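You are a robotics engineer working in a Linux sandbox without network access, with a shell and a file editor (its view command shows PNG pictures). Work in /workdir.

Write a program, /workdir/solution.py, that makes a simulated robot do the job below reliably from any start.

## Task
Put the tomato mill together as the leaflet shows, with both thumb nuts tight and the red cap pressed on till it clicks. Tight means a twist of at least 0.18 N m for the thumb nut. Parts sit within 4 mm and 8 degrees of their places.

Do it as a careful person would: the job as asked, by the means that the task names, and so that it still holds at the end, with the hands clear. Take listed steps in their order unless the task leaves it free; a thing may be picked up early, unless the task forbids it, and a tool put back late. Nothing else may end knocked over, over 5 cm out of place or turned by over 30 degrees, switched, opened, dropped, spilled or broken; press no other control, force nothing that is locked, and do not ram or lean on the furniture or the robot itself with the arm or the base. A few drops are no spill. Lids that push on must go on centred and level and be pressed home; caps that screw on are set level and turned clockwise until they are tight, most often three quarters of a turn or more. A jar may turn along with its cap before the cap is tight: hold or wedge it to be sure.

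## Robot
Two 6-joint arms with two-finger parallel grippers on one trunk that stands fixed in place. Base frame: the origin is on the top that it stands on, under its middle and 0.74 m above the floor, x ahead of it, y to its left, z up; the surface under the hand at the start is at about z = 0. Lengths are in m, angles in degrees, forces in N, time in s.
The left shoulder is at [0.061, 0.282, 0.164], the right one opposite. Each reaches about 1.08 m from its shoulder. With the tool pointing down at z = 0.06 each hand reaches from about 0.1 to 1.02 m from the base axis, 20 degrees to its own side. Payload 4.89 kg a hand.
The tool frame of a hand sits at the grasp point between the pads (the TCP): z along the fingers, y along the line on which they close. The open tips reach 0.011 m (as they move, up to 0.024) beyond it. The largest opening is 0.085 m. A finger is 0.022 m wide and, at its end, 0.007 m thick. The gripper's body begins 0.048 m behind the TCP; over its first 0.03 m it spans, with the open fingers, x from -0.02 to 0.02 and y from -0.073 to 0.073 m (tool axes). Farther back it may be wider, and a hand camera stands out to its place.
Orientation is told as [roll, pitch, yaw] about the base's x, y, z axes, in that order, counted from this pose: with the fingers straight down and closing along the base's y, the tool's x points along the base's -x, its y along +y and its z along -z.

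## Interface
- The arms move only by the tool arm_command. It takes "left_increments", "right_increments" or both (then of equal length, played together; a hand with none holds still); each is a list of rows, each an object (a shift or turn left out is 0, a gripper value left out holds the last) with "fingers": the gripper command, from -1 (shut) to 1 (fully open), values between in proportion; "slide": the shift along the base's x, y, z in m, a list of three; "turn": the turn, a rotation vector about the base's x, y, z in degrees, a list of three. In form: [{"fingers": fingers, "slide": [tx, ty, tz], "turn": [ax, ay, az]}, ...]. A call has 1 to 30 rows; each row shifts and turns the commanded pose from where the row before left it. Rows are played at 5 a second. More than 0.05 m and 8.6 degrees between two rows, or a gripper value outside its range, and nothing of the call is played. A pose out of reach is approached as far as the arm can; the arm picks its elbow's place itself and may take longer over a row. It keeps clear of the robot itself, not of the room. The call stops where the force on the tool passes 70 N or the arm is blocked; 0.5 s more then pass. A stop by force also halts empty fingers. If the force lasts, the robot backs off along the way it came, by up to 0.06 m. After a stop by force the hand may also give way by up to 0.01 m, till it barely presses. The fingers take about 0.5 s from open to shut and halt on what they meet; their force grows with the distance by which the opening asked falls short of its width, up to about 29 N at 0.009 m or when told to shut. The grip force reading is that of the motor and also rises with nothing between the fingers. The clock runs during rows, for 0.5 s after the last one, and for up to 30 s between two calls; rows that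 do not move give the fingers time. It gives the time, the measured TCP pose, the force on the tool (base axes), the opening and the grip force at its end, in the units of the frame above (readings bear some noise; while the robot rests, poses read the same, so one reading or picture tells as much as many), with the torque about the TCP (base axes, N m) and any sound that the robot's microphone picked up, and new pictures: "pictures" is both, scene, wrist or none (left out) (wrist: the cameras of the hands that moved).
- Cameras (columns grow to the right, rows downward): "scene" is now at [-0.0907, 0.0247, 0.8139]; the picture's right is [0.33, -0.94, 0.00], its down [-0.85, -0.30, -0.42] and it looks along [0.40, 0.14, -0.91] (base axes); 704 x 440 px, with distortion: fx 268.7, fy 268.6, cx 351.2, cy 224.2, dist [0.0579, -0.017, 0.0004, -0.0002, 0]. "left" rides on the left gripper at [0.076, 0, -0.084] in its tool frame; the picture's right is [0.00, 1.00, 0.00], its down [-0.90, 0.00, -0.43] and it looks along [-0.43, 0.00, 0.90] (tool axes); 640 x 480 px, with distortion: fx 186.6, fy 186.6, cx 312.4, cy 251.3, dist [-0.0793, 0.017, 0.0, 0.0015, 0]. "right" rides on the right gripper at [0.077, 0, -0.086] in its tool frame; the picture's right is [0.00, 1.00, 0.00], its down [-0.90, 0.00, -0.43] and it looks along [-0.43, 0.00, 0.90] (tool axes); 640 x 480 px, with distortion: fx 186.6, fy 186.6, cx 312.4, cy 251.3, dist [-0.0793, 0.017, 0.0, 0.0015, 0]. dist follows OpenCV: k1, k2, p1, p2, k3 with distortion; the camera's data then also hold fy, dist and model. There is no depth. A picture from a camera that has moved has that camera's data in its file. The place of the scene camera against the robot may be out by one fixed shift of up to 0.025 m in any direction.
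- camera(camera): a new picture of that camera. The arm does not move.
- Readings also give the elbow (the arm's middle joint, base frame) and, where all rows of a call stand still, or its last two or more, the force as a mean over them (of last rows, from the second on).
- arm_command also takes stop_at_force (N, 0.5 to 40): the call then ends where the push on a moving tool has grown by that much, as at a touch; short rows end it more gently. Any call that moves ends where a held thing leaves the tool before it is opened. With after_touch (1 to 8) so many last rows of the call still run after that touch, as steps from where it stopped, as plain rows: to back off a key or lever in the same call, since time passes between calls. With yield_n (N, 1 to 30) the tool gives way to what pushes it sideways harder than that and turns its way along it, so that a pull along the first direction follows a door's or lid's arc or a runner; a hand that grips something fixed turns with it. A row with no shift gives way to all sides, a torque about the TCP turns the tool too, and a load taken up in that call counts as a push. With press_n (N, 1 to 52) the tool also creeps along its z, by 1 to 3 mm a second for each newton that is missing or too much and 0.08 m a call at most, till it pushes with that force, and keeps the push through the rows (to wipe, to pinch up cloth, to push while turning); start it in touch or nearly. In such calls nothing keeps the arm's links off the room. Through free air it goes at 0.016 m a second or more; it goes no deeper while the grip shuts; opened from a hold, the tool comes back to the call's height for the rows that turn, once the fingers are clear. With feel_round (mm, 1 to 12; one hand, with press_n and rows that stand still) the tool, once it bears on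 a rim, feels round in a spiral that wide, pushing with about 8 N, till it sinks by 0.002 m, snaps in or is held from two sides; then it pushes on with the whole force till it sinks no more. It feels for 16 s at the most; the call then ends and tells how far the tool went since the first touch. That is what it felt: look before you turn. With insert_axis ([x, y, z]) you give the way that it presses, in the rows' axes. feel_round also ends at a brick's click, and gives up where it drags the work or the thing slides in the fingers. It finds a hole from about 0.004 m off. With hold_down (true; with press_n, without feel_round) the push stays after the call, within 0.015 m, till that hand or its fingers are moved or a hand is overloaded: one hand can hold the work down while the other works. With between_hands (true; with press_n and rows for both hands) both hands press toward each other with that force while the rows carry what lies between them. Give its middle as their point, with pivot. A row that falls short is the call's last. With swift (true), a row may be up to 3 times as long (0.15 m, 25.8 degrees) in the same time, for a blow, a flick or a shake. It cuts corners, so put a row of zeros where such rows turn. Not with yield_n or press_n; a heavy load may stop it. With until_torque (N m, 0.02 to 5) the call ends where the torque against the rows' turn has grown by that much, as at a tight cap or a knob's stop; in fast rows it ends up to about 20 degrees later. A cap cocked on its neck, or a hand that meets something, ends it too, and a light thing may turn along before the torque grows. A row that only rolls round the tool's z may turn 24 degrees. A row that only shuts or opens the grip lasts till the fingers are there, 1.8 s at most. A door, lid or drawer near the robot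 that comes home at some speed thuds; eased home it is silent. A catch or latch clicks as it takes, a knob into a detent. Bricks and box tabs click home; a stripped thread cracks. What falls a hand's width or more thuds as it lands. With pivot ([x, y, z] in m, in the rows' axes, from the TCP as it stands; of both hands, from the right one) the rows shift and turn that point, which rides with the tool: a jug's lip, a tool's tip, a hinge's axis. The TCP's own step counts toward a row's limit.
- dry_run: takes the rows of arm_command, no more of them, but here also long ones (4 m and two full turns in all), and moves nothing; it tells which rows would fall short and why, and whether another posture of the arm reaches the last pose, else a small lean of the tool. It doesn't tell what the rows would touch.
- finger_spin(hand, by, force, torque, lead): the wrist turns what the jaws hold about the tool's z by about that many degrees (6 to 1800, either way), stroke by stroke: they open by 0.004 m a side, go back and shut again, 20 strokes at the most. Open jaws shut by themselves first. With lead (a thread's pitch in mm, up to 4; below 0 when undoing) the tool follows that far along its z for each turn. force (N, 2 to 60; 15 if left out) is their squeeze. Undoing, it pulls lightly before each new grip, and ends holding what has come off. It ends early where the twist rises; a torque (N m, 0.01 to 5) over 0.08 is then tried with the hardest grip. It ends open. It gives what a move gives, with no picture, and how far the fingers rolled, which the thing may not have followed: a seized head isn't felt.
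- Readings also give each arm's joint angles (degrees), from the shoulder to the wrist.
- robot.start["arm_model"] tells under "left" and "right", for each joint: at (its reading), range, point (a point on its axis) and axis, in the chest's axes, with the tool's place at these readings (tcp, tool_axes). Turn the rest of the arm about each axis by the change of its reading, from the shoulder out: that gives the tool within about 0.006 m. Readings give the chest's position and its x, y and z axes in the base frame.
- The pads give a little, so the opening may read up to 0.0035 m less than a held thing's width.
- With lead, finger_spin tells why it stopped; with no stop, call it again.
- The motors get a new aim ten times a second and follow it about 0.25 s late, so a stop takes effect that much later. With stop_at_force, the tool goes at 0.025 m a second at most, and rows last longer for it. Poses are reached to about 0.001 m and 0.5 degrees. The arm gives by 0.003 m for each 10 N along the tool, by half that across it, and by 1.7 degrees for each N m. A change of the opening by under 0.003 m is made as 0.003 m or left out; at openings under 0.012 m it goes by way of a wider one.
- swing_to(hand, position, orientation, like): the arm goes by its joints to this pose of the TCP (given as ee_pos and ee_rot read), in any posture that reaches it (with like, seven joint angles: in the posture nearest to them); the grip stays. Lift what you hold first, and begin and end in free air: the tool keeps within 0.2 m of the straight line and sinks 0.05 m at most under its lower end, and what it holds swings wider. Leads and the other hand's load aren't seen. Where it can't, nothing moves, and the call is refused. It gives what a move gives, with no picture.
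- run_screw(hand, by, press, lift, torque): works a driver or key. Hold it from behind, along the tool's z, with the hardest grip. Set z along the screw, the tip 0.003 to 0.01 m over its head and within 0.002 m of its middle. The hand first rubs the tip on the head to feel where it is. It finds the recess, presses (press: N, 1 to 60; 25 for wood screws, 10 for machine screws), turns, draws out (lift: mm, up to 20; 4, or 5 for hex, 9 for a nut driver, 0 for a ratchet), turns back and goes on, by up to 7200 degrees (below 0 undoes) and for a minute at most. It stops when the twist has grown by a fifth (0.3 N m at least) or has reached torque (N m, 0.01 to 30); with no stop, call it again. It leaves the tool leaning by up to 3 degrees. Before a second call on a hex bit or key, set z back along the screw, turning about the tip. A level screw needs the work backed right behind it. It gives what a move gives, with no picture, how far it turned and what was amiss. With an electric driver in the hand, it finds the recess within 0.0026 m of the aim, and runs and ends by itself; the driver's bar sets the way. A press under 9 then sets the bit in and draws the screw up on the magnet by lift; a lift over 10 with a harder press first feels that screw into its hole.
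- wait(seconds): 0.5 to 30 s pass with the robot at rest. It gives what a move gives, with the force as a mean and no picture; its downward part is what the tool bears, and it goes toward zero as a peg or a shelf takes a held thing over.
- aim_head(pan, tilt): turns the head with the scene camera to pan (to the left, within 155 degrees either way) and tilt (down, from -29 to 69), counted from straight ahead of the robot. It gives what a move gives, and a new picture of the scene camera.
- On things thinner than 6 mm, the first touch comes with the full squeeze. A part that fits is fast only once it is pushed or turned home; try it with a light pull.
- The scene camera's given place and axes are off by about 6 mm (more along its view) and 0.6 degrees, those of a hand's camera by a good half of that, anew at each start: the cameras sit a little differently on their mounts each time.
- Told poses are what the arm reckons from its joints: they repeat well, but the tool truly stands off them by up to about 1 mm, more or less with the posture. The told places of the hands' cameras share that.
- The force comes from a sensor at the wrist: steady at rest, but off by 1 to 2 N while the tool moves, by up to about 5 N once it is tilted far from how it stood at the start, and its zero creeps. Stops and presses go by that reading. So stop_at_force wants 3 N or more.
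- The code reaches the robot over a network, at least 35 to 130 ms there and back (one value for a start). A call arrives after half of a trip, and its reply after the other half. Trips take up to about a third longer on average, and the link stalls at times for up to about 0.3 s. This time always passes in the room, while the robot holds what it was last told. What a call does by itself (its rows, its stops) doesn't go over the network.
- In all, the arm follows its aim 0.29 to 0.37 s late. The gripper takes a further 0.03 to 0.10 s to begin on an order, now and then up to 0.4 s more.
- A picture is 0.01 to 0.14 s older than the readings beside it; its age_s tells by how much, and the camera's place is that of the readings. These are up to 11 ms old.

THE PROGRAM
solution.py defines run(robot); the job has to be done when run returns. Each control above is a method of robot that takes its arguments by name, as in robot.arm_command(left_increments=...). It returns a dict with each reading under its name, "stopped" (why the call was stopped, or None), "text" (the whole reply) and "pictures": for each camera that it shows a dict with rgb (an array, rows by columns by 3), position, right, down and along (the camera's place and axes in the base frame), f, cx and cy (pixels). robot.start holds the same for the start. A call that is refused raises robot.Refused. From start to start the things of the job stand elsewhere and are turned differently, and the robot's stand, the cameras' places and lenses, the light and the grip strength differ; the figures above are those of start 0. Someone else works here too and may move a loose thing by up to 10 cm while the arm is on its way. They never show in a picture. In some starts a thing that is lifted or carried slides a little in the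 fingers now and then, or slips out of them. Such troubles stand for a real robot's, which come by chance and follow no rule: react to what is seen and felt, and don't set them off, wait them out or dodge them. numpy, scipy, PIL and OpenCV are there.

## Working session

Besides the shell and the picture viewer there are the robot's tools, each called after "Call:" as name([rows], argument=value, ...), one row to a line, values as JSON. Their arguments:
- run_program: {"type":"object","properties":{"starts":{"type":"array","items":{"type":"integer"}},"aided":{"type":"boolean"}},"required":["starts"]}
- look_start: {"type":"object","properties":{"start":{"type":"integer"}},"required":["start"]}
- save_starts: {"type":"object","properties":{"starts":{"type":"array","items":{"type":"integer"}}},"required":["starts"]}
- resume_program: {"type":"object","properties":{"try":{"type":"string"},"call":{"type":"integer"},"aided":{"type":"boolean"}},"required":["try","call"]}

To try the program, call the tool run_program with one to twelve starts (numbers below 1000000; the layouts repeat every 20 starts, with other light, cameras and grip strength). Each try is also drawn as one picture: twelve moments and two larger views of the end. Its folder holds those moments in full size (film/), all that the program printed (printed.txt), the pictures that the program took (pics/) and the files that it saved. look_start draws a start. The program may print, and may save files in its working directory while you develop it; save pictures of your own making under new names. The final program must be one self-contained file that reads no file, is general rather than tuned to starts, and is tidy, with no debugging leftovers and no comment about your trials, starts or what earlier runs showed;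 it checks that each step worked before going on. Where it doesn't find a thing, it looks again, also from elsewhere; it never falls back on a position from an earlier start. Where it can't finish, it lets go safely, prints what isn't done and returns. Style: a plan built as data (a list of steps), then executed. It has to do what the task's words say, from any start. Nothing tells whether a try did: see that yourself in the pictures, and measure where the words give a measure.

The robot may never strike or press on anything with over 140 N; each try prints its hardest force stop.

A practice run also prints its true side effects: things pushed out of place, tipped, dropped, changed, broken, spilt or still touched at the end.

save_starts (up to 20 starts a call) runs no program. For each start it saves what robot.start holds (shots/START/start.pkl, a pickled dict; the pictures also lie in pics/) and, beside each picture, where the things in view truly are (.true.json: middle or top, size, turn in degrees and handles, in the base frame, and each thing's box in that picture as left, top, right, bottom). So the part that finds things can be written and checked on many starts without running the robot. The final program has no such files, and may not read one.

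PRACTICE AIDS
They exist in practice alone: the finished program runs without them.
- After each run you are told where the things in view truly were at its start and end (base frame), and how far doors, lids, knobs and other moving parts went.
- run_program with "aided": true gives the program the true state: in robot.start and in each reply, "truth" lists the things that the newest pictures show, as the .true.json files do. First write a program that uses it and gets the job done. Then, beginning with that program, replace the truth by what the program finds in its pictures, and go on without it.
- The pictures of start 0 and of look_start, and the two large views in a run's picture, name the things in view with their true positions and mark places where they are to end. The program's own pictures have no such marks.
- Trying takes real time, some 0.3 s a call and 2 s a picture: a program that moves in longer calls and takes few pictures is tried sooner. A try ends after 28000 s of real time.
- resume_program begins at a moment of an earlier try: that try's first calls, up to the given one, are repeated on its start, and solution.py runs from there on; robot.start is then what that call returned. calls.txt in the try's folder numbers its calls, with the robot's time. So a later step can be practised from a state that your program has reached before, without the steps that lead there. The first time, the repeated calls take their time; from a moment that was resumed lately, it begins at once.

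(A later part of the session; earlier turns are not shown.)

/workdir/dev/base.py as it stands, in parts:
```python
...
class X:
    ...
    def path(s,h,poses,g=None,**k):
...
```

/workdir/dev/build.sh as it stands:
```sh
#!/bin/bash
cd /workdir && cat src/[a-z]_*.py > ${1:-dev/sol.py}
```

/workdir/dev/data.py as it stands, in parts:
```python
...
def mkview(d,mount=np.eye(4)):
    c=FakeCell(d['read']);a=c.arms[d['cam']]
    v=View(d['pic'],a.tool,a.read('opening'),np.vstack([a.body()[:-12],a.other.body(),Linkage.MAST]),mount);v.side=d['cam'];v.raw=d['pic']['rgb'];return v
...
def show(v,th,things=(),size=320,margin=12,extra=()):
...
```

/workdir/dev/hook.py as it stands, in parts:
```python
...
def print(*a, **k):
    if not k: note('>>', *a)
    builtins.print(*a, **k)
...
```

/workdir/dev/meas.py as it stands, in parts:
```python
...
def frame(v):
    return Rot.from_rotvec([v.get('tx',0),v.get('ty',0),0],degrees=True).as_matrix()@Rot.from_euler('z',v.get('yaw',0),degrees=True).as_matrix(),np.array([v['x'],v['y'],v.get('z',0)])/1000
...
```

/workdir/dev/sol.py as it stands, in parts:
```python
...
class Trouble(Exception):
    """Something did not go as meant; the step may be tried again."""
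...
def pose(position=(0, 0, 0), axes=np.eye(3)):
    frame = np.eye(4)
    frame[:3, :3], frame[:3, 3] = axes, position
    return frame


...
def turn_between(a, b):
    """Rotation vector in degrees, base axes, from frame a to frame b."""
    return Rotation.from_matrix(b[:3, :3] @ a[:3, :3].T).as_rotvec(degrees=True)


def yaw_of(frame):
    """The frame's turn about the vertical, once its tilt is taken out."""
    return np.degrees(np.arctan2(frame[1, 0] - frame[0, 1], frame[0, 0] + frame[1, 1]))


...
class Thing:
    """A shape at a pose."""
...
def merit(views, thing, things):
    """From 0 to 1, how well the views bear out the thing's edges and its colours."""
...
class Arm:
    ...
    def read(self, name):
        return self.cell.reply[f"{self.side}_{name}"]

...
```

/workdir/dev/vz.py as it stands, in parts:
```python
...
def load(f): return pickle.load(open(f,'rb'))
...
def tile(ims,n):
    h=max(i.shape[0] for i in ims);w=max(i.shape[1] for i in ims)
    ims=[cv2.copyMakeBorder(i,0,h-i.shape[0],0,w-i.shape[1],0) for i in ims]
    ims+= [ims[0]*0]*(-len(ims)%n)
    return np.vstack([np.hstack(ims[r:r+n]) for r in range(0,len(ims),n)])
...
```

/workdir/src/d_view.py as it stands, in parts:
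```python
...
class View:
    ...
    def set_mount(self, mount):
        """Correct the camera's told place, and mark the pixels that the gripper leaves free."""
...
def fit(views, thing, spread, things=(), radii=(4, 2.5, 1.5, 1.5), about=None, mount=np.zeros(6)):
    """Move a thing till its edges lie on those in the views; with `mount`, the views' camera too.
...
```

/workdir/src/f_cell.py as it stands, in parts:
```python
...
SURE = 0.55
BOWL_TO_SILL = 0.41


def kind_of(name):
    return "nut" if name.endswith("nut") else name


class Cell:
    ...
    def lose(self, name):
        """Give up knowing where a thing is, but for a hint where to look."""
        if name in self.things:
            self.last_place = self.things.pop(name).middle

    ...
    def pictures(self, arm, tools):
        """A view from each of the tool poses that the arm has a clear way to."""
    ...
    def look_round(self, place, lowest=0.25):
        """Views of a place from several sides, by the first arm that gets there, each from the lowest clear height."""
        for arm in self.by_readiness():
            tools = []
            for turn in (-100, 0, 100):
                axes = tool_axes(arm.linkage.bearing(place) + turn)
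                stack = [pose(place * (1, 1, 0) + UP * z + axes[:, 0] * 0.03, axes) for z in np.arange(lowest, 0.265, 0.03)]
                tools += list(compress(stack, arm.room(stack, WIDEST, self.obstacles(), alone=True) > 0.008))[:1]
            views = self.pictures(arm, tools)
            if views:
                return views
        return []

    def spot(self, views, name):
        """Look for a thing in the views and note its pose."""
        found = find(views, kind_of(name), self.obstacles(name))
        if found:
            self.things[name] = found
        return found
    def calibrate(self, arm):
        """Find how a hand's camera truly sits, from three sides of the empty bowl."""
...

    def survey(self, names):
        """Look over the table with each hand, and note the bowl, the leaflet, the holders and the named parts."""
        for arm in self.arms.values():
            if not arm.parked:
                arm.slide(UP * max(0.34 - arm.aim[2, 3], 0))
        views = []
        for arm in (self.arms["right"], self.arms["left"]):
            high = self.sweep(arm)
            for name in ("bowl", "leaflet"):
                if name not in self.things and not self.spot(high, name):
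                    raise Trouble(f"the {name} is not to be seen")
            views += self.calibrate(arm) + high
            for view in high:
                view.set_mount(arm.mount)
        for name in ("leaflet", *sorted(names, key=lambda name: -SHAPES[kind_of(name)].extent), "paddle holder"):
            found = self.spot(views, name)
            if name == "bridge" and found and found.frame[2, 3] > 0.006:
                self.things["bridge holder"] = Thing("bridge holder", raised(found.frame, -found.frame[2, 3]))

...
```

Call:
run_program(starts=[78,79,80,81,82,83,84,85,86,87,88,89], aided=true)

```text
start 78: the program ran to its end; ended at 344 s after 173 calls; force stops 0; side effects: none; picture: runs/028_start78/film.png
truly, at the start (base frame, m): sieve plate middle [0.23, 0.223, 0.01], turned 15.0 degrees; mill paddle middle [0.477, 0.316, 0.044], turned 173.0 degrees; coil spring middle [0.339, 0.334, 0.016], turned -69.0 degrees; mill bridge middle [0.344, -0.188, 0.016], turned 12.0 degrees; mill crank middle [0.274, -0.347, 0.023], turned 100.0 degrees; thumb nut middle [0.157, -0.249, 0.008], turned -1.0 degrees; thumb nut middle [0.356, -0.283, 0.008], turned 131.0 degrees; crank cap middle [0.492, 0.114, 0.009], turned -5.0 degrees; leaflet middle [0.664, -0.11, 0.133], turned -77.0 degrees; paddle holder middle [0.435, 0.205, 0.014], turned -90.0 degrees; bridge holder middle [0.344, -0.188, 0.006], turned -78.0 degrees; mill bowl middle [0.34, 0.0, 0.077], turned -90.0 degrees
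truly, at the end (base frame, m):

start 79: the program ran to its end; ended at 440 s after 203 calls; force stops 0; side effects: none; picture: runs/028_start79/film.png
truly, at the start (base frame, m): sieve plate middle [0.18, 0.208, 0.01], turned -102.0 degrees; mill paddle middle [0.381, 0.172, 0.051], turned 145.0 degrees; coil spring middle [0.114, 0.074, 0.016], turned 10.0 degrees; mill bridge middle [0.365, -0.235, 0.016], turned 2.0 degrees; mill crank middle [0.204, -0.479, 0.023], turned 37.0 degrees; thumb nut middle [0.133, -0.198, 0.008], turned 145.0 degrees; thumb nut middle [0.069, -0.276, 0.008], turned -17.0 degrees; crank cap middle [0.378, 0.301, 0.009], turned -21.0 degrees; mill bowl middle [0.24, -0.05, 0.077], turned -90.0 degrees; leaflet middle [0.605, 0.04, 0.133], turned -89.0 degrees; bridge holder middle [0.365, -0.235, 0.006], turned -88.0 degrees; paddle holder middle [0.338, 0.192, 0.014], turned -92.0 degrees
truly, at the end (base frame, m):

start 80: the program ran to its end; ended at 472 s after 214 calls; force stops 0; side effects: none; picture: runs/028_start80/film.png
truly, at the start (base frame, m): sieve plate middle [0.117, 0.209, 0.01], turned 178.0 degrees; mill paddle middle [0.369, 0.239, 0.059], turned -82.0 degrees; coil spring middle [0.233, 0.428, 0.016], turned -149.0 degrees; mill bridge middle [0.192, -0.157, 0.016], turned -14.0 degrees; mill crank middle [0.243, -0.306, 0.023], turned 23.0 degrees; thumb nut middle [0.381, -0.189, 0.008], turned -105.0 degrees; thumb nut middle [0.388, -0.343, 0.008], turned 178.0 degrees; crank cap middle [0.587, 0.223, 0.009], turned -54.0 degrees; leaflet middle [0.587, -0.029, 0.133], turned -87.0 degrees; mill bowl middle [0.29, 0.05, 0.077], turned -90.0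 degrees; paddle holder middle [0.369, 0.239, 0.014], turned -82.0 degrees
truly, at the end (base frame, m): sieve plate middle [0.288, 0.05, 0.08], turned 148.0 degrees; mill bridge middle [0.291, 0.05, 0.134], turned 90.0 degrees; mill crank middle [0.253, -0.132, 0.013], turned 80.0 degrees; thumb nut middle [0.366, -0.159, 0.008], turned -72.0 degrees; crank cap middle [0.386, -0.265, 0.009], turned -135.0 degrees; bridge holder middle [0.196, -0.159, 0.006], turned -103.0 degrees; leaflet middle [0.587, -0.029, 0.133], turned -87.0 degrees; mill bowl middle [0.29, 0.05, 0.077], turned -90.0 degrees

start 81: the program ran to its end; ended at 418 s after 199 calls; force stops 0; side effects: none; picture: runs/028_start81/film.png
truly, at the start (base frame, m): sieve plate middle [0.247, 0.406, 0.01], turned 25.0 degrees; mill paddle middle [0.497, 0.349, 0.044], turned 106.0 degrees; coil spring middle [0.204, 0.14, 0.016], turned 150.0 degrees; mill bridge middle [0.348, -0.13, 0.016], turned 4.0 degrees; mill crank middle [0.561, 0.075, 0.023], turned -114.0 degrees; thumb nut middle [0.329, -0.26, 0.008], turned 114.0 degrees; thumb nut middle [0.562, -0.046, 0.008], turned -57.0 degrees; crank cap middle [0.311, 0.223, 0.009], turned 117.0 degrees; leaflet middle [0.71, 0.036, 0.133], turned -90.0 degrees; mill bowl middle [0.34, 0.05, 0.077], turned -90.0 degrees; paddle holder middle [0.473, 0.254, 0.014], turned -77.0 degrees; bridge holder middle [0.348, -0.13, 0.006], turned -86.0 degrees
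truly, at the end (base frame, m): sieve plate middle [0.242, -0.349, 0.01], turned 85.0 degrees; mill paddle middle [0.435, 0.21, 0.045], turned 58.0 degrees; coil spring middle [0.251, 0.091, 0.011], turned -149.0 degrees; mill bridge middle [0.348, -0.13, 0.016], turned 4.0 degrees; mill crank middle [0.528, 0.123, 0.013], turned -106.0 degrees; crank cap middle [0.299, 0.182, 0.009], turned 28.0 degrees; mill bowl middle [0.34, 0.05, 0.077], turned -90.0 degrees; paddle holder middle [0.474, 0.257, 0.014], turned -78.0 degrees; bridge holder middle [0.348, -0.13, 0.006], turned -86.0 degrees; leaflet middle [0.71, 0.036, 0.133], turned -90.0 degrees

start 82: the program ran to its end; ended at 270 s after 116 calls; force stops 0; side effects: none; picture: runs/028_start82/film.png
truly, at the start (base frame, m): sieve plate middle [0.293, 0.354, 0.01], turned 119.0 degrees; mill paddle middle [0.463, 0.356, 0.044], turned -55.0 degrees; coil spring middle [0.198, 0.109, 0.016], turned 151.0 degrees; mill bridge middle [0.299, -0.191, 0.016], turned -15.0 degrees; mill crank middle [0.52, -0.388, 0.023], turned -131.0 degrees; thumb nut middle [0.438, -0.267, 0.008], turned 69.0 degrees; thumb nut middle [0.239, -0.357, 0.008], turned -157.0 degrees; crank cap middle [0.484, 0.106, 0.009], turned 77.0 degrees; mill bowl middle [0.34, 0.0, 0.077], turned -90.0 degrees; leaflet middle [0.642, -0.058, 0.133], turned -85.0 degrees; paddle holder middle [0.435, 0.205, 0.014], turned -90.0 degrees
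truly, at the end (base frame, m): sieve plate middle [0.293, 0.354, 0.01], turned 119.0 degrees; mill paddle middle [0.463, 0.356, 0.044], turned -55.0 degrees; coil spring middle [0.198, 0.109, 0.016], turned 151.0 degrees; mill bridge middle [0.299, -0.191, 0.016], turned -15.0 degrees; mill crank middle [0.52, -0.388, 0.023], turned -131.0 degrees; thumb nut middle [0.438, -0.267, 0.008], turned 69.0 degrees; thumb nut middle [0.239, -0.357, 0.008], turned -157.0 degrees; crank cap middle [0.484, 0.106, 0.009], turned 77.0 degrees; mill bowl middle [0.34, 0.0, 0.077], turned -90.0 degrees; paddle holder middle [0.435, 0.205, 0.014], turned -90.0 degrees; bridge holder middle [0.299, -0.191, 0.006], turned -105.0 degrees; leaflet middle [0.642, -0.058, 0.133], turned -85.0 degrees
Trouble in 'look over the table': the pictures of the bowl do not agree.
Trouble in 'look over the table': the pictures of the bowl do not agree.
Trouble in 'look over the table': the pictures of the bowl do not agree.

start 83: the program ran to its end; ended at 482 s after 198 calls; force stops 0; side effects: none; picture: runs/028_start83/film.png
truly, at the start (base frame, m): sieve plate middle [0.177, 0.287, 0.01], turned 2.0 degrees; mill paddle middle [0.391, 0.154, 0.044], turned 9.0 degrees; coil spring middle [0.231, 0.426, 0.016], turned -137.0 degrees; mill bridge middle [0.192, -0.126, 0.016], turned -12.0 degrees; mill crank middle [0.242, -0.257, 0.023], turned -84.0 degrees; thumb nut middle [0.35, -0.241, 0.008], turned -124.0 degrees; thumb nut middle [0.109, -0.232, 0.008], turned 64.0 degrees; crank cap middle [0.358, 0.372, 0.009], turned 112.0 degrees; leaflet middle [0.579, -0.021, 0.133], turned -87.0 degrees; mill bowl middle [0.24, 0.05, 0.077], turned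 -90.0 degrees
truly, at the end (base frame, m): sieve plate middle [0.416, -0.224, 0.01], turned -159.0 degrees; mill paddle middle [0.348, -0.301, 0.044], turned -17.0 degrees; coil spring middle [0.298, -0.261, 0.011], turned 32.0 degrees; mill bridge middle [0.472, 0.135, 0.013], turned 89.0 degrees; mill crank middle [0.429, 0.268, 0.013], turned 118.0 degrees; thumb nut middle [0.311, -0.199, 0.008], turned -59.0 degrees; thumb nut middle [0.056, -0.22, 0.008], turned 62.0 degrees; crank cap middle [0.434, -0.121, 0.009], turned -77.0 degrees; leaflet middle [0.58, -0.021, 0.133], turned -87.0 degrees; bridge holder middle [0.192, -0.126, 0.006], turned -102.0 degrees; mill bowl middle [0.24, 0.05, 0.077], turned -90.0 degrees; paddle holder middle [0.334, 0.254, 0.014], turned -91.0 degrees

start 84: the program ran to its end; ended at 411 s after 182 calls; force stops 0; side effects: none; picture: runs/028_start84/film.png
truly, at the start (base frame, m): sieve plate middle [0.222, 0.403, 0.01], turned -153.0 degrees; mill paddle middle [0.411, 0.4, 0.044], turned -84.0 degrees; coil spring middle [0.437, 0.177, 0.016], turned 134.0 degrees; mill bridge middle [0.24, -0.175, 0.016], turned 14.0 degrees; mill crank middle [0.504, -0.375, 0.023], turned 88.0 degrees; thumb nut middle [0.298, -0.305, 0.008], turned 132.0 degrees; thumb nut middle [0.07, -0.169, 0.008], turned -93.0 degrees; crank cap middle [0.511, 0.253, 0.009], turned -77.0 degrees; leaflet middle [0.613, -0.028, 0.133], turned -77.0 degrees; paddle holder middle [0.385, 0.255, 0.014], turned -90.0 degrees; mill bowl middle [0.29, 0.05, 0.077], turned -90.0 degrees; bridge holder middle [0.24, -0.175, 0.006], turned -76.0 degrees
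truly, at the end (base frame, m):

start 85: the program ran to its end; ended at 418 s after 193 calls; force stops 0; side effects: none; picture: runs/028_start85/film.png
truly, at the start (base frame, m): sieve plate middle [0.22, 0.354, 0.01], turned 114.0 degrees; mill paddle middle [0.492, 0.418, 0.044], turned 10.0 degrees; coil spring middle [0.328, 0.385, 0.016], turned 77.0 degrees; mill bridge middle [0.37, -0.085, 0.016], turned 0.0 degrees; mill crank middle [0.333, -0.185, 0.023], turned -70.0 degrees; thumb nut middle [0.225, -0.161, 0.008], turned 150.0 degrees; thumb nut middle [0.514, -0.167, 0.008], turned -70.0 degrees; crank cap middle [0.566, 0.255, 0.009], turned -152.0 degrees; leaflet middle [0.703, 0.12, 0.133], turned -89.0 degrees; mill bowl middle [0.34, 0.1, 0.077], turned -90.0 degrees; bridge holder middle [0.37, -0.085, 0.006], turned -90.0 degrees; paddle holder middle [0.435, 0.305, 0.014], turned -90.0 degrees
truly, at the end (base frame, m): sieve plate middle [0.339, 0.099, 0.08], turned 54.0 degrees; mill paddle middle [0.345, 0.108, 0.121], turned -104.0 degrees; coil spring middle [0.305, 0.086, 0.085], turned -28.0 degrees; mill bridge middle [0.468, 0.359, 0.004], turned 135.0 degrees; mill crank middle [0.114, -0.254, 0.01], turned -25.0 degrees; thumb nut middle [0.358, -0.2, 0.008], turned 16.0 degrees; crank cap middle [0.566, 0.255, 0.009], turned -152.0 degrees; leaflet middle [0.703, 0.12, 0.133], turned -89.0 degrees; paddle holder middle [0.435, 0.305, 0.014], turned -90.0 degrees; mill bowl middle [0.34, 0.1, 0.077], turned -90.0 degrees; bridge holder middle [0.37, -0.085, 0.006], turned -90.0 degrees

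start 86: the program ran to its end; ended at 520 s after 226 calls; force stops 0; side effects: none; picture: runs/028_start86/film.png
truly, at the start (base frame, m): sieve plate middle [0.083, 0.25, 0.01], turned 26.0 degrees; mill paddle middle [0.457, 0.119, 0.044], turned 172.0 degrees; coil spring middle [0.221, 0.376, 0.016], turned 124.0 degrees; mill bridge middle [0.315, -0.127, 0.016], turned -1.0 degrees; mill crank middle [0.234, -0.425, 0.023], turned 32.0 degrees; thumb nut middle [0.262, -0.204, 0.008], turned 69.0 degrees; thumb nut middle [0.309, -0.289, 0.008], turned 157.0 degrees; crank cap middle [0.386, 0.365, 0.009], turned -1.0 degrees; leaflet middle [0.642, 0.146, 0.133], turned -94.0 degrees; paddle holder middle [0.385, 0.255, 0.014], turned -90.0 degrees; mill bowl middle [0.29, 0.05, 0.077], turned -90.0 degrees
truly, at the end (base frame, m): sieve plate middle [0.29, 0.05, 0.08], turned -4.0 degrees; mill paddle middle [0.29, 0.05, 0.12], turned -89.0 degrees; mill bridge middle [0.29, 0.049, 0.134], turned -90.0 degrees; mill crank middle [0.26, -0.247, 0.023], turned 125.0 degrees; thumb nut middle [0.424, -0.228, 0.012], turned -19.0 degrees; thumb nut middle [0.494, 0.228, 0.01], turned -180.0 degrees; crank cap middle [0.486, -0.218, 0.011], turned -89.0 degrees; bridge holder middle [0.315, -0.127, 0.006], turned -91.0 degrees; mill bowl middle [0.29, 0.049, 0.077], turned -90.0 degrees; leaflet middle [0.642, 0.146, 0.133], turned -94.0 degrees
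Trouble in 'spring': it slipped out of the fingers.
Trouble in 'spring': the spring is not to be found.

start 87: the program ran to its end; ended at 475 s after 207 calls; force stops 0; side effects: none; picture: runs/028_start87/film.png
truly, at the start (base frame, m): sieve plate middle [0.271, 0.199, 0.01], turned 173.0 degrees; mill paddle middle [0.526, 0.254, 0.043], turned 68.0 degrees; coil spring middle [0.479, 0.032, 0.016], turned 17.0 degrees; mill bridge middle [0.385, -0.186, 0.016], turned 16.0 degrees; mill crank middle [0.352, -0.317, 0.023], turned 91.0 degrees; thumb nut middle [0.442, -0.366, 0.008], turned -30.0 degrees; thumb nut middle [0.519, -0.352, 0.008], turned -65.0 degrees; crank cap middle [0.423, 0.336, 0.009], turned -166.0 degrees; mill bowl middle [0.34, 0.0, 0.077], turned -90.0 degrees; paddle holder middle [0.457, 0.205, 0.014], turned -107.0 degrees; leaflet middle [0.688, -0.063, 0.133], turned -88.0 degrees; bridge holder middle [0.385, -0.186, 0.006], turned -74.0 degrees
truly, at the end (base frame, m): sieve plate middle [0.343, 0.001, 0.08], turned 140.0 degrees; mill paddle middle [0.555, 0.113, 0.044], turned -145.0 degrees; coil spring middle [0.434, 0.289, 0.016], turned 125.0 degrees; mill bridge middle [0.38, -0.019, 0.134], turned -84.0 degrees; mill crank middle [0.272, -0.268, 0.013], turned 96.0 degrees; thumb nut middle [0.419, -0.257, 0.008], turned -46.0 degrees; thumb nut middle [0.359, 0.15, 0.008], turned -14.0 degrees; crank cap middle [0.251, 0.386, 0.009], turned -29.0 degrees; paddle holder middle [0.457, 0.205, 0.014], turned -107.0 degrees; mill bowl middle [0.344, 0.001, 0.077], turned -93.0 degrees

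start 88: the program ran to its end; ended at 467 s after 208 calls; force stops 0; side effects: none; picture: runs/028_start88/film.png
truly, at the start (base frame, m): sieve plate middle [0.169, 0.248, 0.01], turned -102.0 degrees; mill paddle middle [0.553, 0.422, 0.044], turned -92.0 degrees; coil spring middle [0.302, 0.444, 0.016], turned -29.0 degrees; mill bridge middle [0.265, -0.072, 0.016], turned 9.0 degrees; mill crank middle [0.452, -0.314, 0.023], turned -102.0 degrees; thumb nut middle [0.363, -0.24, 0.008], turned -32.0 degrees; thumb nut middle [0.375, -0.168, 0.008], turned 63.0 degrees; crank cap middle [0.373, 0.312, 0.009], turned -47.0 degrees; paddle holder middle [0.459, 0.352, 0.014], turned -105.0 degrees; leaflet middle [0.652, 0.021, 0.133], turned -98.0 degrees; mill bowl middle [0.34, 0.1, 0.077], turned -90.0 degrees
truly, at the end (base frame, m): sieve plate middle [0.34, 0.101, 0.08], turned -128.0 degrees; mill paddle middle [0.34, 0.101, 0.12], turned -89.0 degrees; coil spring middle [0.52, -0.231, 0.011], turned 91.0 degrees; mill bridge middle [0.265, -0.073, 0.016], turned 11.0 degrees; mill crank middle [0.359, -0.115, 0.021], turned -73.0 degrees; thumb nut middle [0.454, -0.165, 0.008], turned 87.0 degrees; thumb nut middle [0.422, -0.044, 0.008], turned 114.0 degrees; crank cap middle [0.306, -0.106, 0.011], turned -96.0 degrees; bridge holder middle [0.265, -0.072, 0.006], turned -81.0 degrees; mill bowl middle [0.34, 0.1, 0.077], turned -90.0 degrees; leaflet middle [0.652, 0.021, 0.133], turned -98.0 degrees
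Trouble in 'sieve': it slipped out of the fingers.

start 89: the program ran to its end; ended at 500 s after 221 calls; force stops 0; side effects: none; picture: runs/028_start89/film.png
truly, at the start (base frame, m): sieve plate middle [0.15, 0.288, 0.01], turned -103.0 degrees; mill paddle middle [0.369, 0.504, 0.044], turned 13.0 degrees; coil spring middle [0.306, 0.304, 0.016], turned -91.0 degrees; mill bridge middle [0.331, -0.083, 0.016], turned 17.0 degrees; mill crank middle [0.134, -0.194, 0.023], turned 73.0 degrees; thumb nut middle [0.345, -0.266, 0.008], turned 94.0 degrees; thumb nut middle [0.435, -0.213, 0.008], turned -149.0 degrees; crank cap middle [0.207, 0.441, 0.009], turned -136.0 degrees; leaflet middle [0.654, 0.03, 0.133], turned -103.0 degrees; mill bowl middle [0.34, 0.1, 0.077], turned -90.0 degrees; paddle holder middle [0.435, 0.305, 0.014], turned -90.0 degrees; bridge holder middle [0.331, -0.083, 0.006], turned -73.0 degrees
truly, at the end (base frame, m): sieve plate middle [0.422, -0.277, 0.01], turned 106.0 degrees; mill paddle middle [0.345, 0.118, 0.044], turned -98.0 degrees; coil spring middle [0.327, 0.325, 0.01], turned -45.0 degrees; mill bridge middle [0.338, 0.094, 0.073], turned -39.0 degrees; mill crank middle [0.32, -0.061, 0.012], turned 65.0 degrees; thumb nut middle [0.296, -0.106, 0.008], turned -141.0 degrees; thumb nut middle [0.447, -0.11, 0.008], turned -140.0 degrees; crank cap middle [0.358, 0.301, 0.009], turned -21.0 degrees; paddle holder middle [0.435, 0.305, 0.014], turned -90.0 degrees; mill bowl middle [0.34, 0.1, 0.077], turned -90.0 degrees; leaflet middle [0.654, 0.03, 0.133], turned -103.0 degrees; bridge holder middle [0.324, -0.096, 0.006], turned -69.0 degrees
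```

```bash
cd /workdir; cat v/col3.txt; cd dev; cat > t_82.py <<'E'
from data import *
run='028_start82'
fs=sorted(glob.glob(f'/workdir/runs/{run}/s0*.pkl'));print([f[-8:-4] for f in fs])
ds=[load(f) for f in fs[:12]]
for d in ds: print(d['cam'],{k:(np.round(v[1][:3,3],3),round(yaw_of(v[1])),round(v[2],2)) for k,v in d['state']['things'].items()})
vs=[mkview(d) for d in ds]
cv2.imwrite('/workdir/v/a.png',cv2.resize(tile([v.raw[::-1,::-1,::-1] for v in vs],4),None,fx=.55,fy=.55,interpolation=cv2.INTER_AREA))
E
python3 t_82.py
```

```text
(np.str_('black'), 'bowl') 115 [-0.01  0.03  0.08  0.12  0.14] [-0.46 -0.39 -0.27 -0.13 -0.05] [-1.41 -1.28 -1.07 -0.96 -0.84]
(np.str_('black'), 'spring') 297 [0.09 0.12 0.15 0.17 0.19] [-0.62 -0.56 -0.45 -0.34 -0.29] [-1.65 -1.43 -1.23 -1.05 -0.79]
(np.str_('blue'), 'bowl') 428 [-0.21 -0.17 -0.13 -0.08 -0.02] [-0.01  0.08  0.14  0.19  0.22] [-0.91 -0.87 -0.81 -0.7  -0.53]
(np.str_('blue'), 'bridge') 356 [-0.26 -0.2  -0.11 -0.03  0.03] [-0.05  0.02  0.12  0.22  0.27] [-1.36 -1.   -0.84 -0.65 -0.4 ]
(np.str_('brass'), 'nut') 601 [0.01 0.1  0.25 0.29 0.32] [-1.06 -0.98 -0.89 -0.61 -0.22] [-0.87 -0.64 -0.38 -0.03  0.19]
(np.str_('pale'), 'bowl') 419 [0.05 0.07 0.09 0.1  0.11] [-0.37 -0.34 -0.31 -0.28 -0.25] [-0.2  -0.1  -0.03  0.05  0.15]
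(np.str_('pale'), 'crank') 270 [0.01 0.05 0.09 0.13 0.17] [-0.53 -0.39 -0.29 -0.22 -0.17] [-0.7  -0.58 -0.33 -0.04  0.17]
(np.str_('pale'), 'leaflet') 340 [0.07 0.08 0.1  0.11 0.13] [-0.37 -0.33 -0.3  -0.27 -0.24] [-0.2  -0.12  0.01  0.07  0.12]
(np.str_('pale'), 'paddle') 355 [0.04 0.07 0.09 0.12 0.14] [-0.56 -0.5  -0.35 -0.26 -0.2 ] [-0.49 -0.37 -0.25 -0.09  0.06]
(np.str_('pale'), 'sieve') 324 [0.04 0.05 0.07 0.08 0.09] [-0.32 -0.29 -0.26 -0.22 -0.19] [-0.66 -0.54 -0.44 -0.28 -0.01]
(np.str_('red'), 'cap') 303 [0.57 0.98 1.08 1.17 1.25] [-0.67 -0.59 -0.49 -0.41 -0.33] [-1.31 -1.22 -1.11 -1.   -0.72]
('table', '') 8087 [0.03 0.13 0.17 0.19 0.21] [-0.78 -0.73 -0.67 -0.58 -0.44] [-0.37 -0.19 -0.14 -0.08  0.19]
(np.str_('wood'), 'bridge holder') 334 [0.14 0.21 0.26 0.29 0.31] [-0.64 -0.6  -0.53 -0.4  -0.26] [-0.72 -0.58 -0.49 -0.35 -0.06]
(np.str_('wood'), 'crank') 261 [0.26 0.34 0.41 0.46 0.49] [-0.83 -0.75 -0.64 -0.54 -0.37] [-1.27 -1.11 -0.92 -0.74 -0.51]
(np.str_('wood'), 'paddle holder') 366 [0.28 0.31 0.33 0.35 0.36] [-0.7  -0.68 -0.63 -0.58 -0.51] [-0.67 -0.53 -0.47 -0.44 -0.39]
['0007', '0009', '0011', '0013', '0015', '0017', '0024', '0026', '0028', '0030', '0032', '0034', '0044', '0046', '0048', '0050', '0052', '0054', '0056', '0063', '0065', '0067', '0069', '0071', '0073', '0075', '0085', '0087', '0089', '0091', '0093', '0095', '0097', '0104', '0106', '0108', '0110', '0112', '0114', '0116']
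right {}
right {}
right {}
right {'bowl': (array([ 0.339, -0.001,  0.   ]), -90, np.float64(0.81)), 'leaflet': (array([ 0.547, -0.069,  0.   ]), -85, np.float64(0.78))}
right {'bowl': (array([ 0.339, -0.001,  0.   ]), -90, np.float64(0.81)), 'leaflet': (array([ 0.547, -0.069,  0.   ]), -85, np.float64(0.78))}
right {'bowl': (array([ 0.339, -0.001,  0.   ]), -90, np.float64(0.81)), 'leaflet': (array([ 0.547, -0.069,  0.   ]), -85, np.float64(0.78))}
left {'bowl': (array([ 0.339, -0.001,  0.   ]), -90, 0.0), 'leaflet': (array([ 0.547, -0.069,  0.   ]), -85, np.float64(0.78))}
left {'bowl': (array([ 0.339, -0.001,  0.   ]), -90, 0.0), 'leaflet': (array([ 0.547, -0.069,  0.   ]), -85, np.float64(0.78))}
left {'bowl': (array([ 0.339, -0.001,  0.   ]), -90, 0.0), 'leaflet': (array([ 0.547, -0.069,  0.   ]), -85, np.float64(0.78))}
left {'bowl': (array([ 0.339, -0.001,  0.   ]), -90, 0.0), 'leaflet': (array([ 0.547, -0.069,  0.   ]), -85, np.float64(0.78))}
left {'bowl': (array([ 0.339, -0.001,  0.   ]), -90, 0.0), 'leaflet': (array([ 0.547, -0.069,  0.   ]), -85, np.float64(0.78))}
left {'bowl': (array([ 0.339, -0.001,  0.   ]), -90, 0.0), 'leaflet': (array([ 0.547, -0.069,  0.   ]), -85, np.float64(0.78))}
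```

View /workdir/v/a.png

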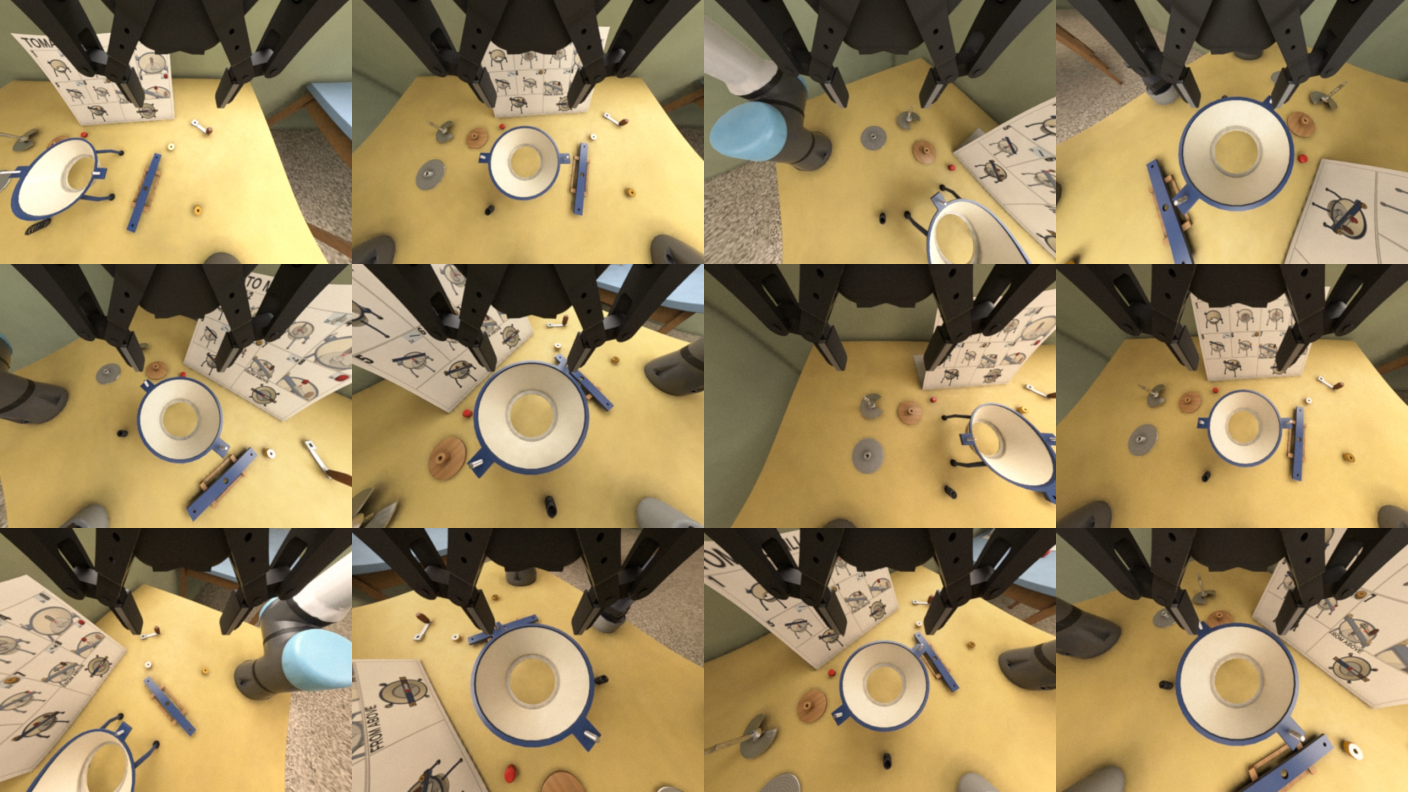

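```bash
cd /workdir/dev; cat > t_82.py <<'E'
from data import *
run='028_start82'
fs=sorted(glob.glob(f'/workdir/runs/{run}/s0*.pkl'))
ds=[load(f) for f in fs[9:12]]
vs=[mkview(d) for d in ds];bowl=Thing('bowl',ds[0]['state']['things']['bowl'][1]);mount=np.eye(4)
ims=[show(v,bowl,size=400) for v in vs]
for radii in ((12, 8, 5, 3), (3, 2, 1.5, 1.5)):
    bowl, change = fit(vs, bowl, (0.02, 0.02, 0, 0, 0, 5), radii=radii, mount=(0.005,) * 3 + (0.6,) * 3)
    mount=mount@change
    for v in vs: v.set_mount(mount)
    print(bowl.frame[:3,3],yaw_of(bowl.frame),mount[:3,3]*1000,turn_between(np.eye(4),mount),merit(vs,bowl,[]))
ims+=[show(v,bowl,size=400) for v in vs]
cv2.imwrite('/workdir/v/a.png',tile(ims,3))
E
python3 t_82.py
```

```text
[0.33952932 0.0003397  0.        ] -91.82242044403907 [-1.12136958 -6.98027409  2.57059067] [-1.41524156  0.60483382  0.29089463] 0.6282293268683689
[ 3.40110153e-01 -5.72820340e-05  0.00000000e+00] -92.09198160079735 [ -2.81799333 -11.30886869   3.09253757] [-2.55206437  0.96441466  0.48355368] 0.63968088115063
```

View /workdir/v/a.png

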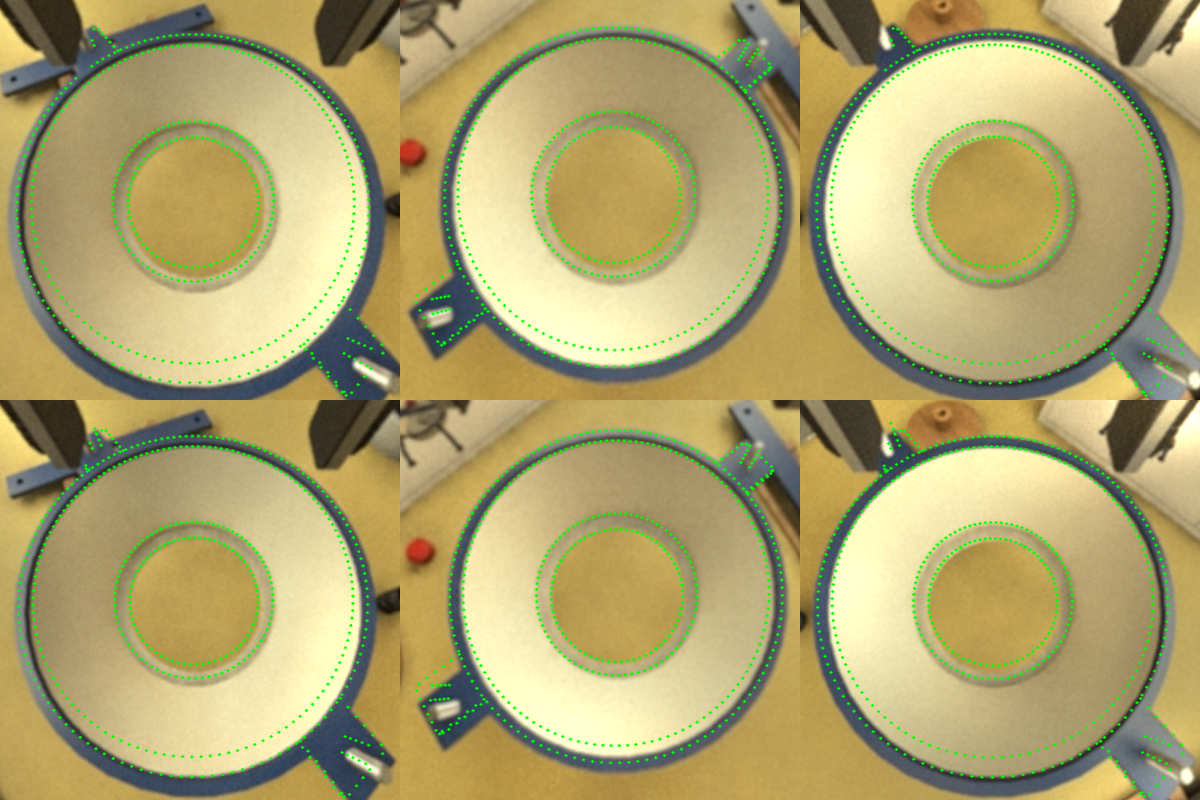

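```bash
cd /workdir; python3 - <<'E'
p='src/f_cell.py';s=open(p).read()
old=s[s.index('        views = self.pictures(arm, tools)\n        for radii'):s.index('    def survey')]
new='''        views = self.pictures(arm, tools)
        trials = [fit_mount(views, bowl, pose(shift)) for shift in MOUNT_GUESSES if len(views) > 1]
        bowl, mount = max(trials, key=lambda trial: trial[0].merit, default=(None, None))
        if not bowl or bowl.merit < 0.7:
            self.lose("bowl")
            raise Trouble("the pictures of the bowl do not agree")
        self.things["bowl"], arm.mount = bowl, mount
        return views

'''
s=s.replace(old,new)
s=s.replace('''            views += self.calibrate(arm) + high
            for view in high:
                view.set_mount(arm.mount)
''','''            for view in self.calibrate(arm) + high:
                view.set_mount(arm.mount)
                views.append(view)
''')
s=s.replace('''def kind_of(name):''','''def fit_mount(views, bowl, mount):
    """The bowl's pose and the camera's mount that go best with the views, from a guess of each."""
    for radii in ((10, 7, 5, 3), (4, 3, 2, 1.5), (2, 1.5), ()):
        for view in views:
            view.set_mount(mount)
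        bowl, change = fit(views, bowl, (0.02, 0.02, 0, 0, 0, 5), radii=radii, mount=(0.005,) * 3 + (0.6,) * 3)
        mount = mount @ change
    bowl.merit = merit(views, bowl, [])
    return bowl, mount


def kind_of(name):''').replace("BOWL_TO_SILL = 0.41\n","BOWL_TO_SILL = 0.41\nMOUNT_GUESSES = np.vstack([np.zeros(3), np.eye(3), -np.eye(3)]) * 0.008\n")
open(p,'w').write(s)
E
cd dev; ./build.sh; cat > t_cal.py <<'E'
from data import *
from multiprocessing import Pool
np.set_printoptions(precision=1,suppress=True,linewidth=200)
def one(run):
    fs=sorted(glob.glob(f'/workdir/runs/{run}/s0*.pkl'));out=run[-2:]
    for a in (3,9):
        ds=[load(f) for f in fs[a:a+3]];t0=time.time()
        vs=[mkview(d) for d in ds];bowl=Thing('bowl',ds[0]['state']['things']['bowl'][1])
        tr=[fit_mount(vs,bowl,pose(s)) for s in MOUNT_GUESSES];b,m=max(tr,key=lambda t:t[0].merit)
        old=load(fs[12])['state']['arms'][ds[0]['cam']]['mount']
        T=[t for t in ds[0]['truth'] if t['name']=='mill bowl'][0]
        out+=' | %s %s %s d%.1f e%.1f %.0fs'%(' '.join('%.0f'%(t[0].merit*100) for t in tr),m[:3,3]*1000,turn_between(np.eye(4),m),np.linalg.norm((m-old)[:3,3])*1000,np.linalg.norm(b.frame[:2,3]-T['centre'][:2])*1000,time.time()-t0)
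    return out
if __name__=='__main__':
    rs=[os.path.basename(p) for a in sys.argv[1:] for p in sorted(glob.glob('/workdir/runs/%s*'%a))]
    with Pool(2) as p:
        for l in p.imap(one,rs): print(l,flush=True)
E
python3 t_cal.py 028 027
```

```text
78 | 86 86 86 86 86 61 76 [-1.9  2.1  4.7] [-0.2  0.3  0.2] d0.0 e0.3 3s | 86 86 86 86 86 86 86 [ 1.  -0.4 -7.5] [-0.3  0.  -0.2] d0.0 e0.4 3s
79 | 88 58 57 58 60 88 88 [-1.5 -3.4 -6.3] [-0.  -0.1 -0.1] d0.0 e0.8 3s | 88 88 88 88 88 88 88 [-1.2 -1.9  1.8] [-0.2  0.2  0.2] d0.0 e0.2 3s
80 | 88 88 88 88 64 60 88 [-0.2  5.9 -0.8] [-0.2  0.4  0.1] d0.0 e0.7 3s | 87 87 87 87 87 87 87 [-1.1 -2.3 -0.5] [-0.4  0.4  0.3] d0.1 e0.3 3s
81 | 85 85 85 85 63 85 85 [ 0.1 -3.2 -1.2] [-0.1  0.2  0.2] d0.1 e0.3 3s | 84 84 84 84 58 84 84 [ 2.6 -1.4 -3.7] [-0.3 -0.2  0. ] d0.0 e0.6 3s
82 | 86 86 86 86 86 86 86 [-1.2 -0.6  0.5] [-0.3  0.3  0. ] d0.1 e1.0 3s | 64 70 84 84 63 66 56 [-0.5  0.9 10.2] [0.1 0.7 0.3] d10.2 e0.1 3s
83 | 87 87 57 63 59 87 87 [ 1.  -3.3 -4. ] [-0.3  0.5  0.4] d0.1 e0.5 3s | 86 86 86 86 86 86 86 [ 0.5 -1.1  1.3] [-0.3 -0.1 -0.1] d0.0 e1.1 3s
84 | 88 88 88 88 62 88 88 [ 2.1 -1.3 -3.1] [ 0.2  0.3 -0. ] d0.0 e0.7 3s | 88 88 88 88 88 88 88 [-1.6 -1.5 -0.9] [-0.1 -0.  -0.1] d0.0 e0.5 3s
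85 | 89 82 89 89 89 89 89 [-1.  -1.1 -5.1] [ 0.   0.  -0.1] d0.1 e0.2 3s | 87 87 87 87 87 71 87 [ 0.1  3.  -0.5] [-0.2  0.2  0.1] d0.0 e0.3 3s
86 | 85 85 85 85 67 65 68 [ 0.7 -0.3  1.6] [-0.5  0.5  0.2] d0.0 e0.5 3s | 86 86 86 86 86 86 86 [-0.2  0.4 -1.5] [-0.2  0.2  0.1] d0.1 e0.9 3s
87 | 86 86 86 86 86 86 86 [ 0.1  0.5 -3.5] [-0.3  0.1  0.1] d0.0 e0.7 3s | 85 84 85 85 61 85 85 [ 3.  -1.3  0.8] [-0.2  0.2  0.2] d0.0 e0.3 3s
88 | 86 86 86 71 61 86 86 [ 2.6  2.9 -7.4] [-0.1  0.  -0.3] d0.1 e0.6 3s | 88 88 88 88 49 70 76 [ 2.1  1.1 -0.4] [-0.4  0.3  0.1] d0.0 e0.6 3s
89 | 87 87 87 87 59 87 87 [ 0.9  1.4 -6.7] [-0.3  0.7  0.3] d0.0 e0.6 3s | 84 50 78 84 84 84 84 [-2.9  0.5 -4.3] [0.4 0.2 0.1] d0.0 e0.9 3s
66 | 86 86 86 86 86 86 86 [ 1.4  0.2 -2.8] [-0.1 -0.3 -0.1] d0.1 e0.4 3s | 86 86 58 86 86 86 86 [ 2.  -1.9 -3.3] [-0.2 -0.2 -0.1] d0.0 e0.5 3s
67 | 87 87 87 87 87 65 71 [-0.1  2.   7.8] [0.1 0.1 0.3] d0.1 e0.4 3s | 84 84 84 84 84 70 84 [-1.   1.5  0.8] [0.1 0.4 0.1] d0.1 e0.8 3s
68 | 84 84 67 84 84 84 84 [ 0.3 -2.3 -7.9] [-0.3  0.  -0. ] d0.0 e0.3 3s | 85 85 85 85 85 70 68 [0.5 2.8 0.1] [ 0.2 -0.2 -0.1] d0.0 e1.0 3s
69 | 88 88 88 88 82 88 88 [2.8 0.2 2.8] [-0.4  0.2  0.2] d0.1 e0.5 3s | 88 88 88 88 88 88 70 [-1.9 -0.9  1.8] [-0.3  0.3 -0.1] d0.1 e0.5 3s
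70 | 88 88 88 88 88 72 59 [-0.4 -1.6  5.7] [-0.2  0.2 -0. ] d0.1 e0.3 3s | 86 86 86 86 86 71 86 [-1.7  1.2  2.3] [-0.2  0.3  0.2] d0.0 e0.7 3s
71 | 85 85 85 85 78 79 85 [ 1.3 -0.2  4.5] [-0.   0.3  0.3] d0.0 e0.4 3s | 85 85 85 85 85 85 85 [-0.5 -1.2  1.2] [ 0.3 -0.1 -0. ] d0.0 e0.8 3s
72 | 87 87 87 87 60 87 87 [-0.1 -1.2 -4.1] [0.1 0.2 0.1] d0.0 e0.9 3s | 82 82 82 82 60 61 62 [ 3.2 -0.9  7.6] [-0.3 -0.3 -0. ] d2.2 e0.3 3s
73 | 86 86 86 86 60 60 86 [-0.5  2.8 -2.5] [-0.2  0.4  0.3] d0.0 e1.4 3s | 85 85 85 85 85 85 85 [ 0.   1.8 -0.4] [ 0.  -0.  -0.2] d0.1 e1.2 3s
74 | 87 87 87 87 71 62 87 [-0.3 -0.4  1. ] [-0.6  0.8  0.3] d0.0 e0.4 3s | 86 86 86 86 86 86 86 [ 0.4 -0.7 -3. ] [-0.2  0.1 -0.1] d0.1 e0.6 3s
75 | 89 62 89 89 89 89 89 [-3.9  1.8  1.3] [-0.   0.1  0. ] d0.1 e0.3 3s | 88 88 88 88 88 88 88 [-2.4 -1.9 -1.5] [-0.3  0.4  0.1] d0.1 e0.9 3s
76 | 86 59 71 60 86 59 77 [-5.2  0.2  5. ] [-0.   0.2  0. ] d0.1 e0.6 3s | 86 86 86 86 86 70 59 [-0.9  1.2  5.8] [-0.2  0.2  0.1] d0.0 e0.6 3s
77 | 87 87 87 87 87 87 87 [1.8 0.  1.6] [0.2 0.1 0.1] d0.1 e0.8 3s | 86 86 86 86 86 86 86 [-0.7  1.4 -0.6] [-0.3  0.1  0.2] d0.0 e0.8 3s
```

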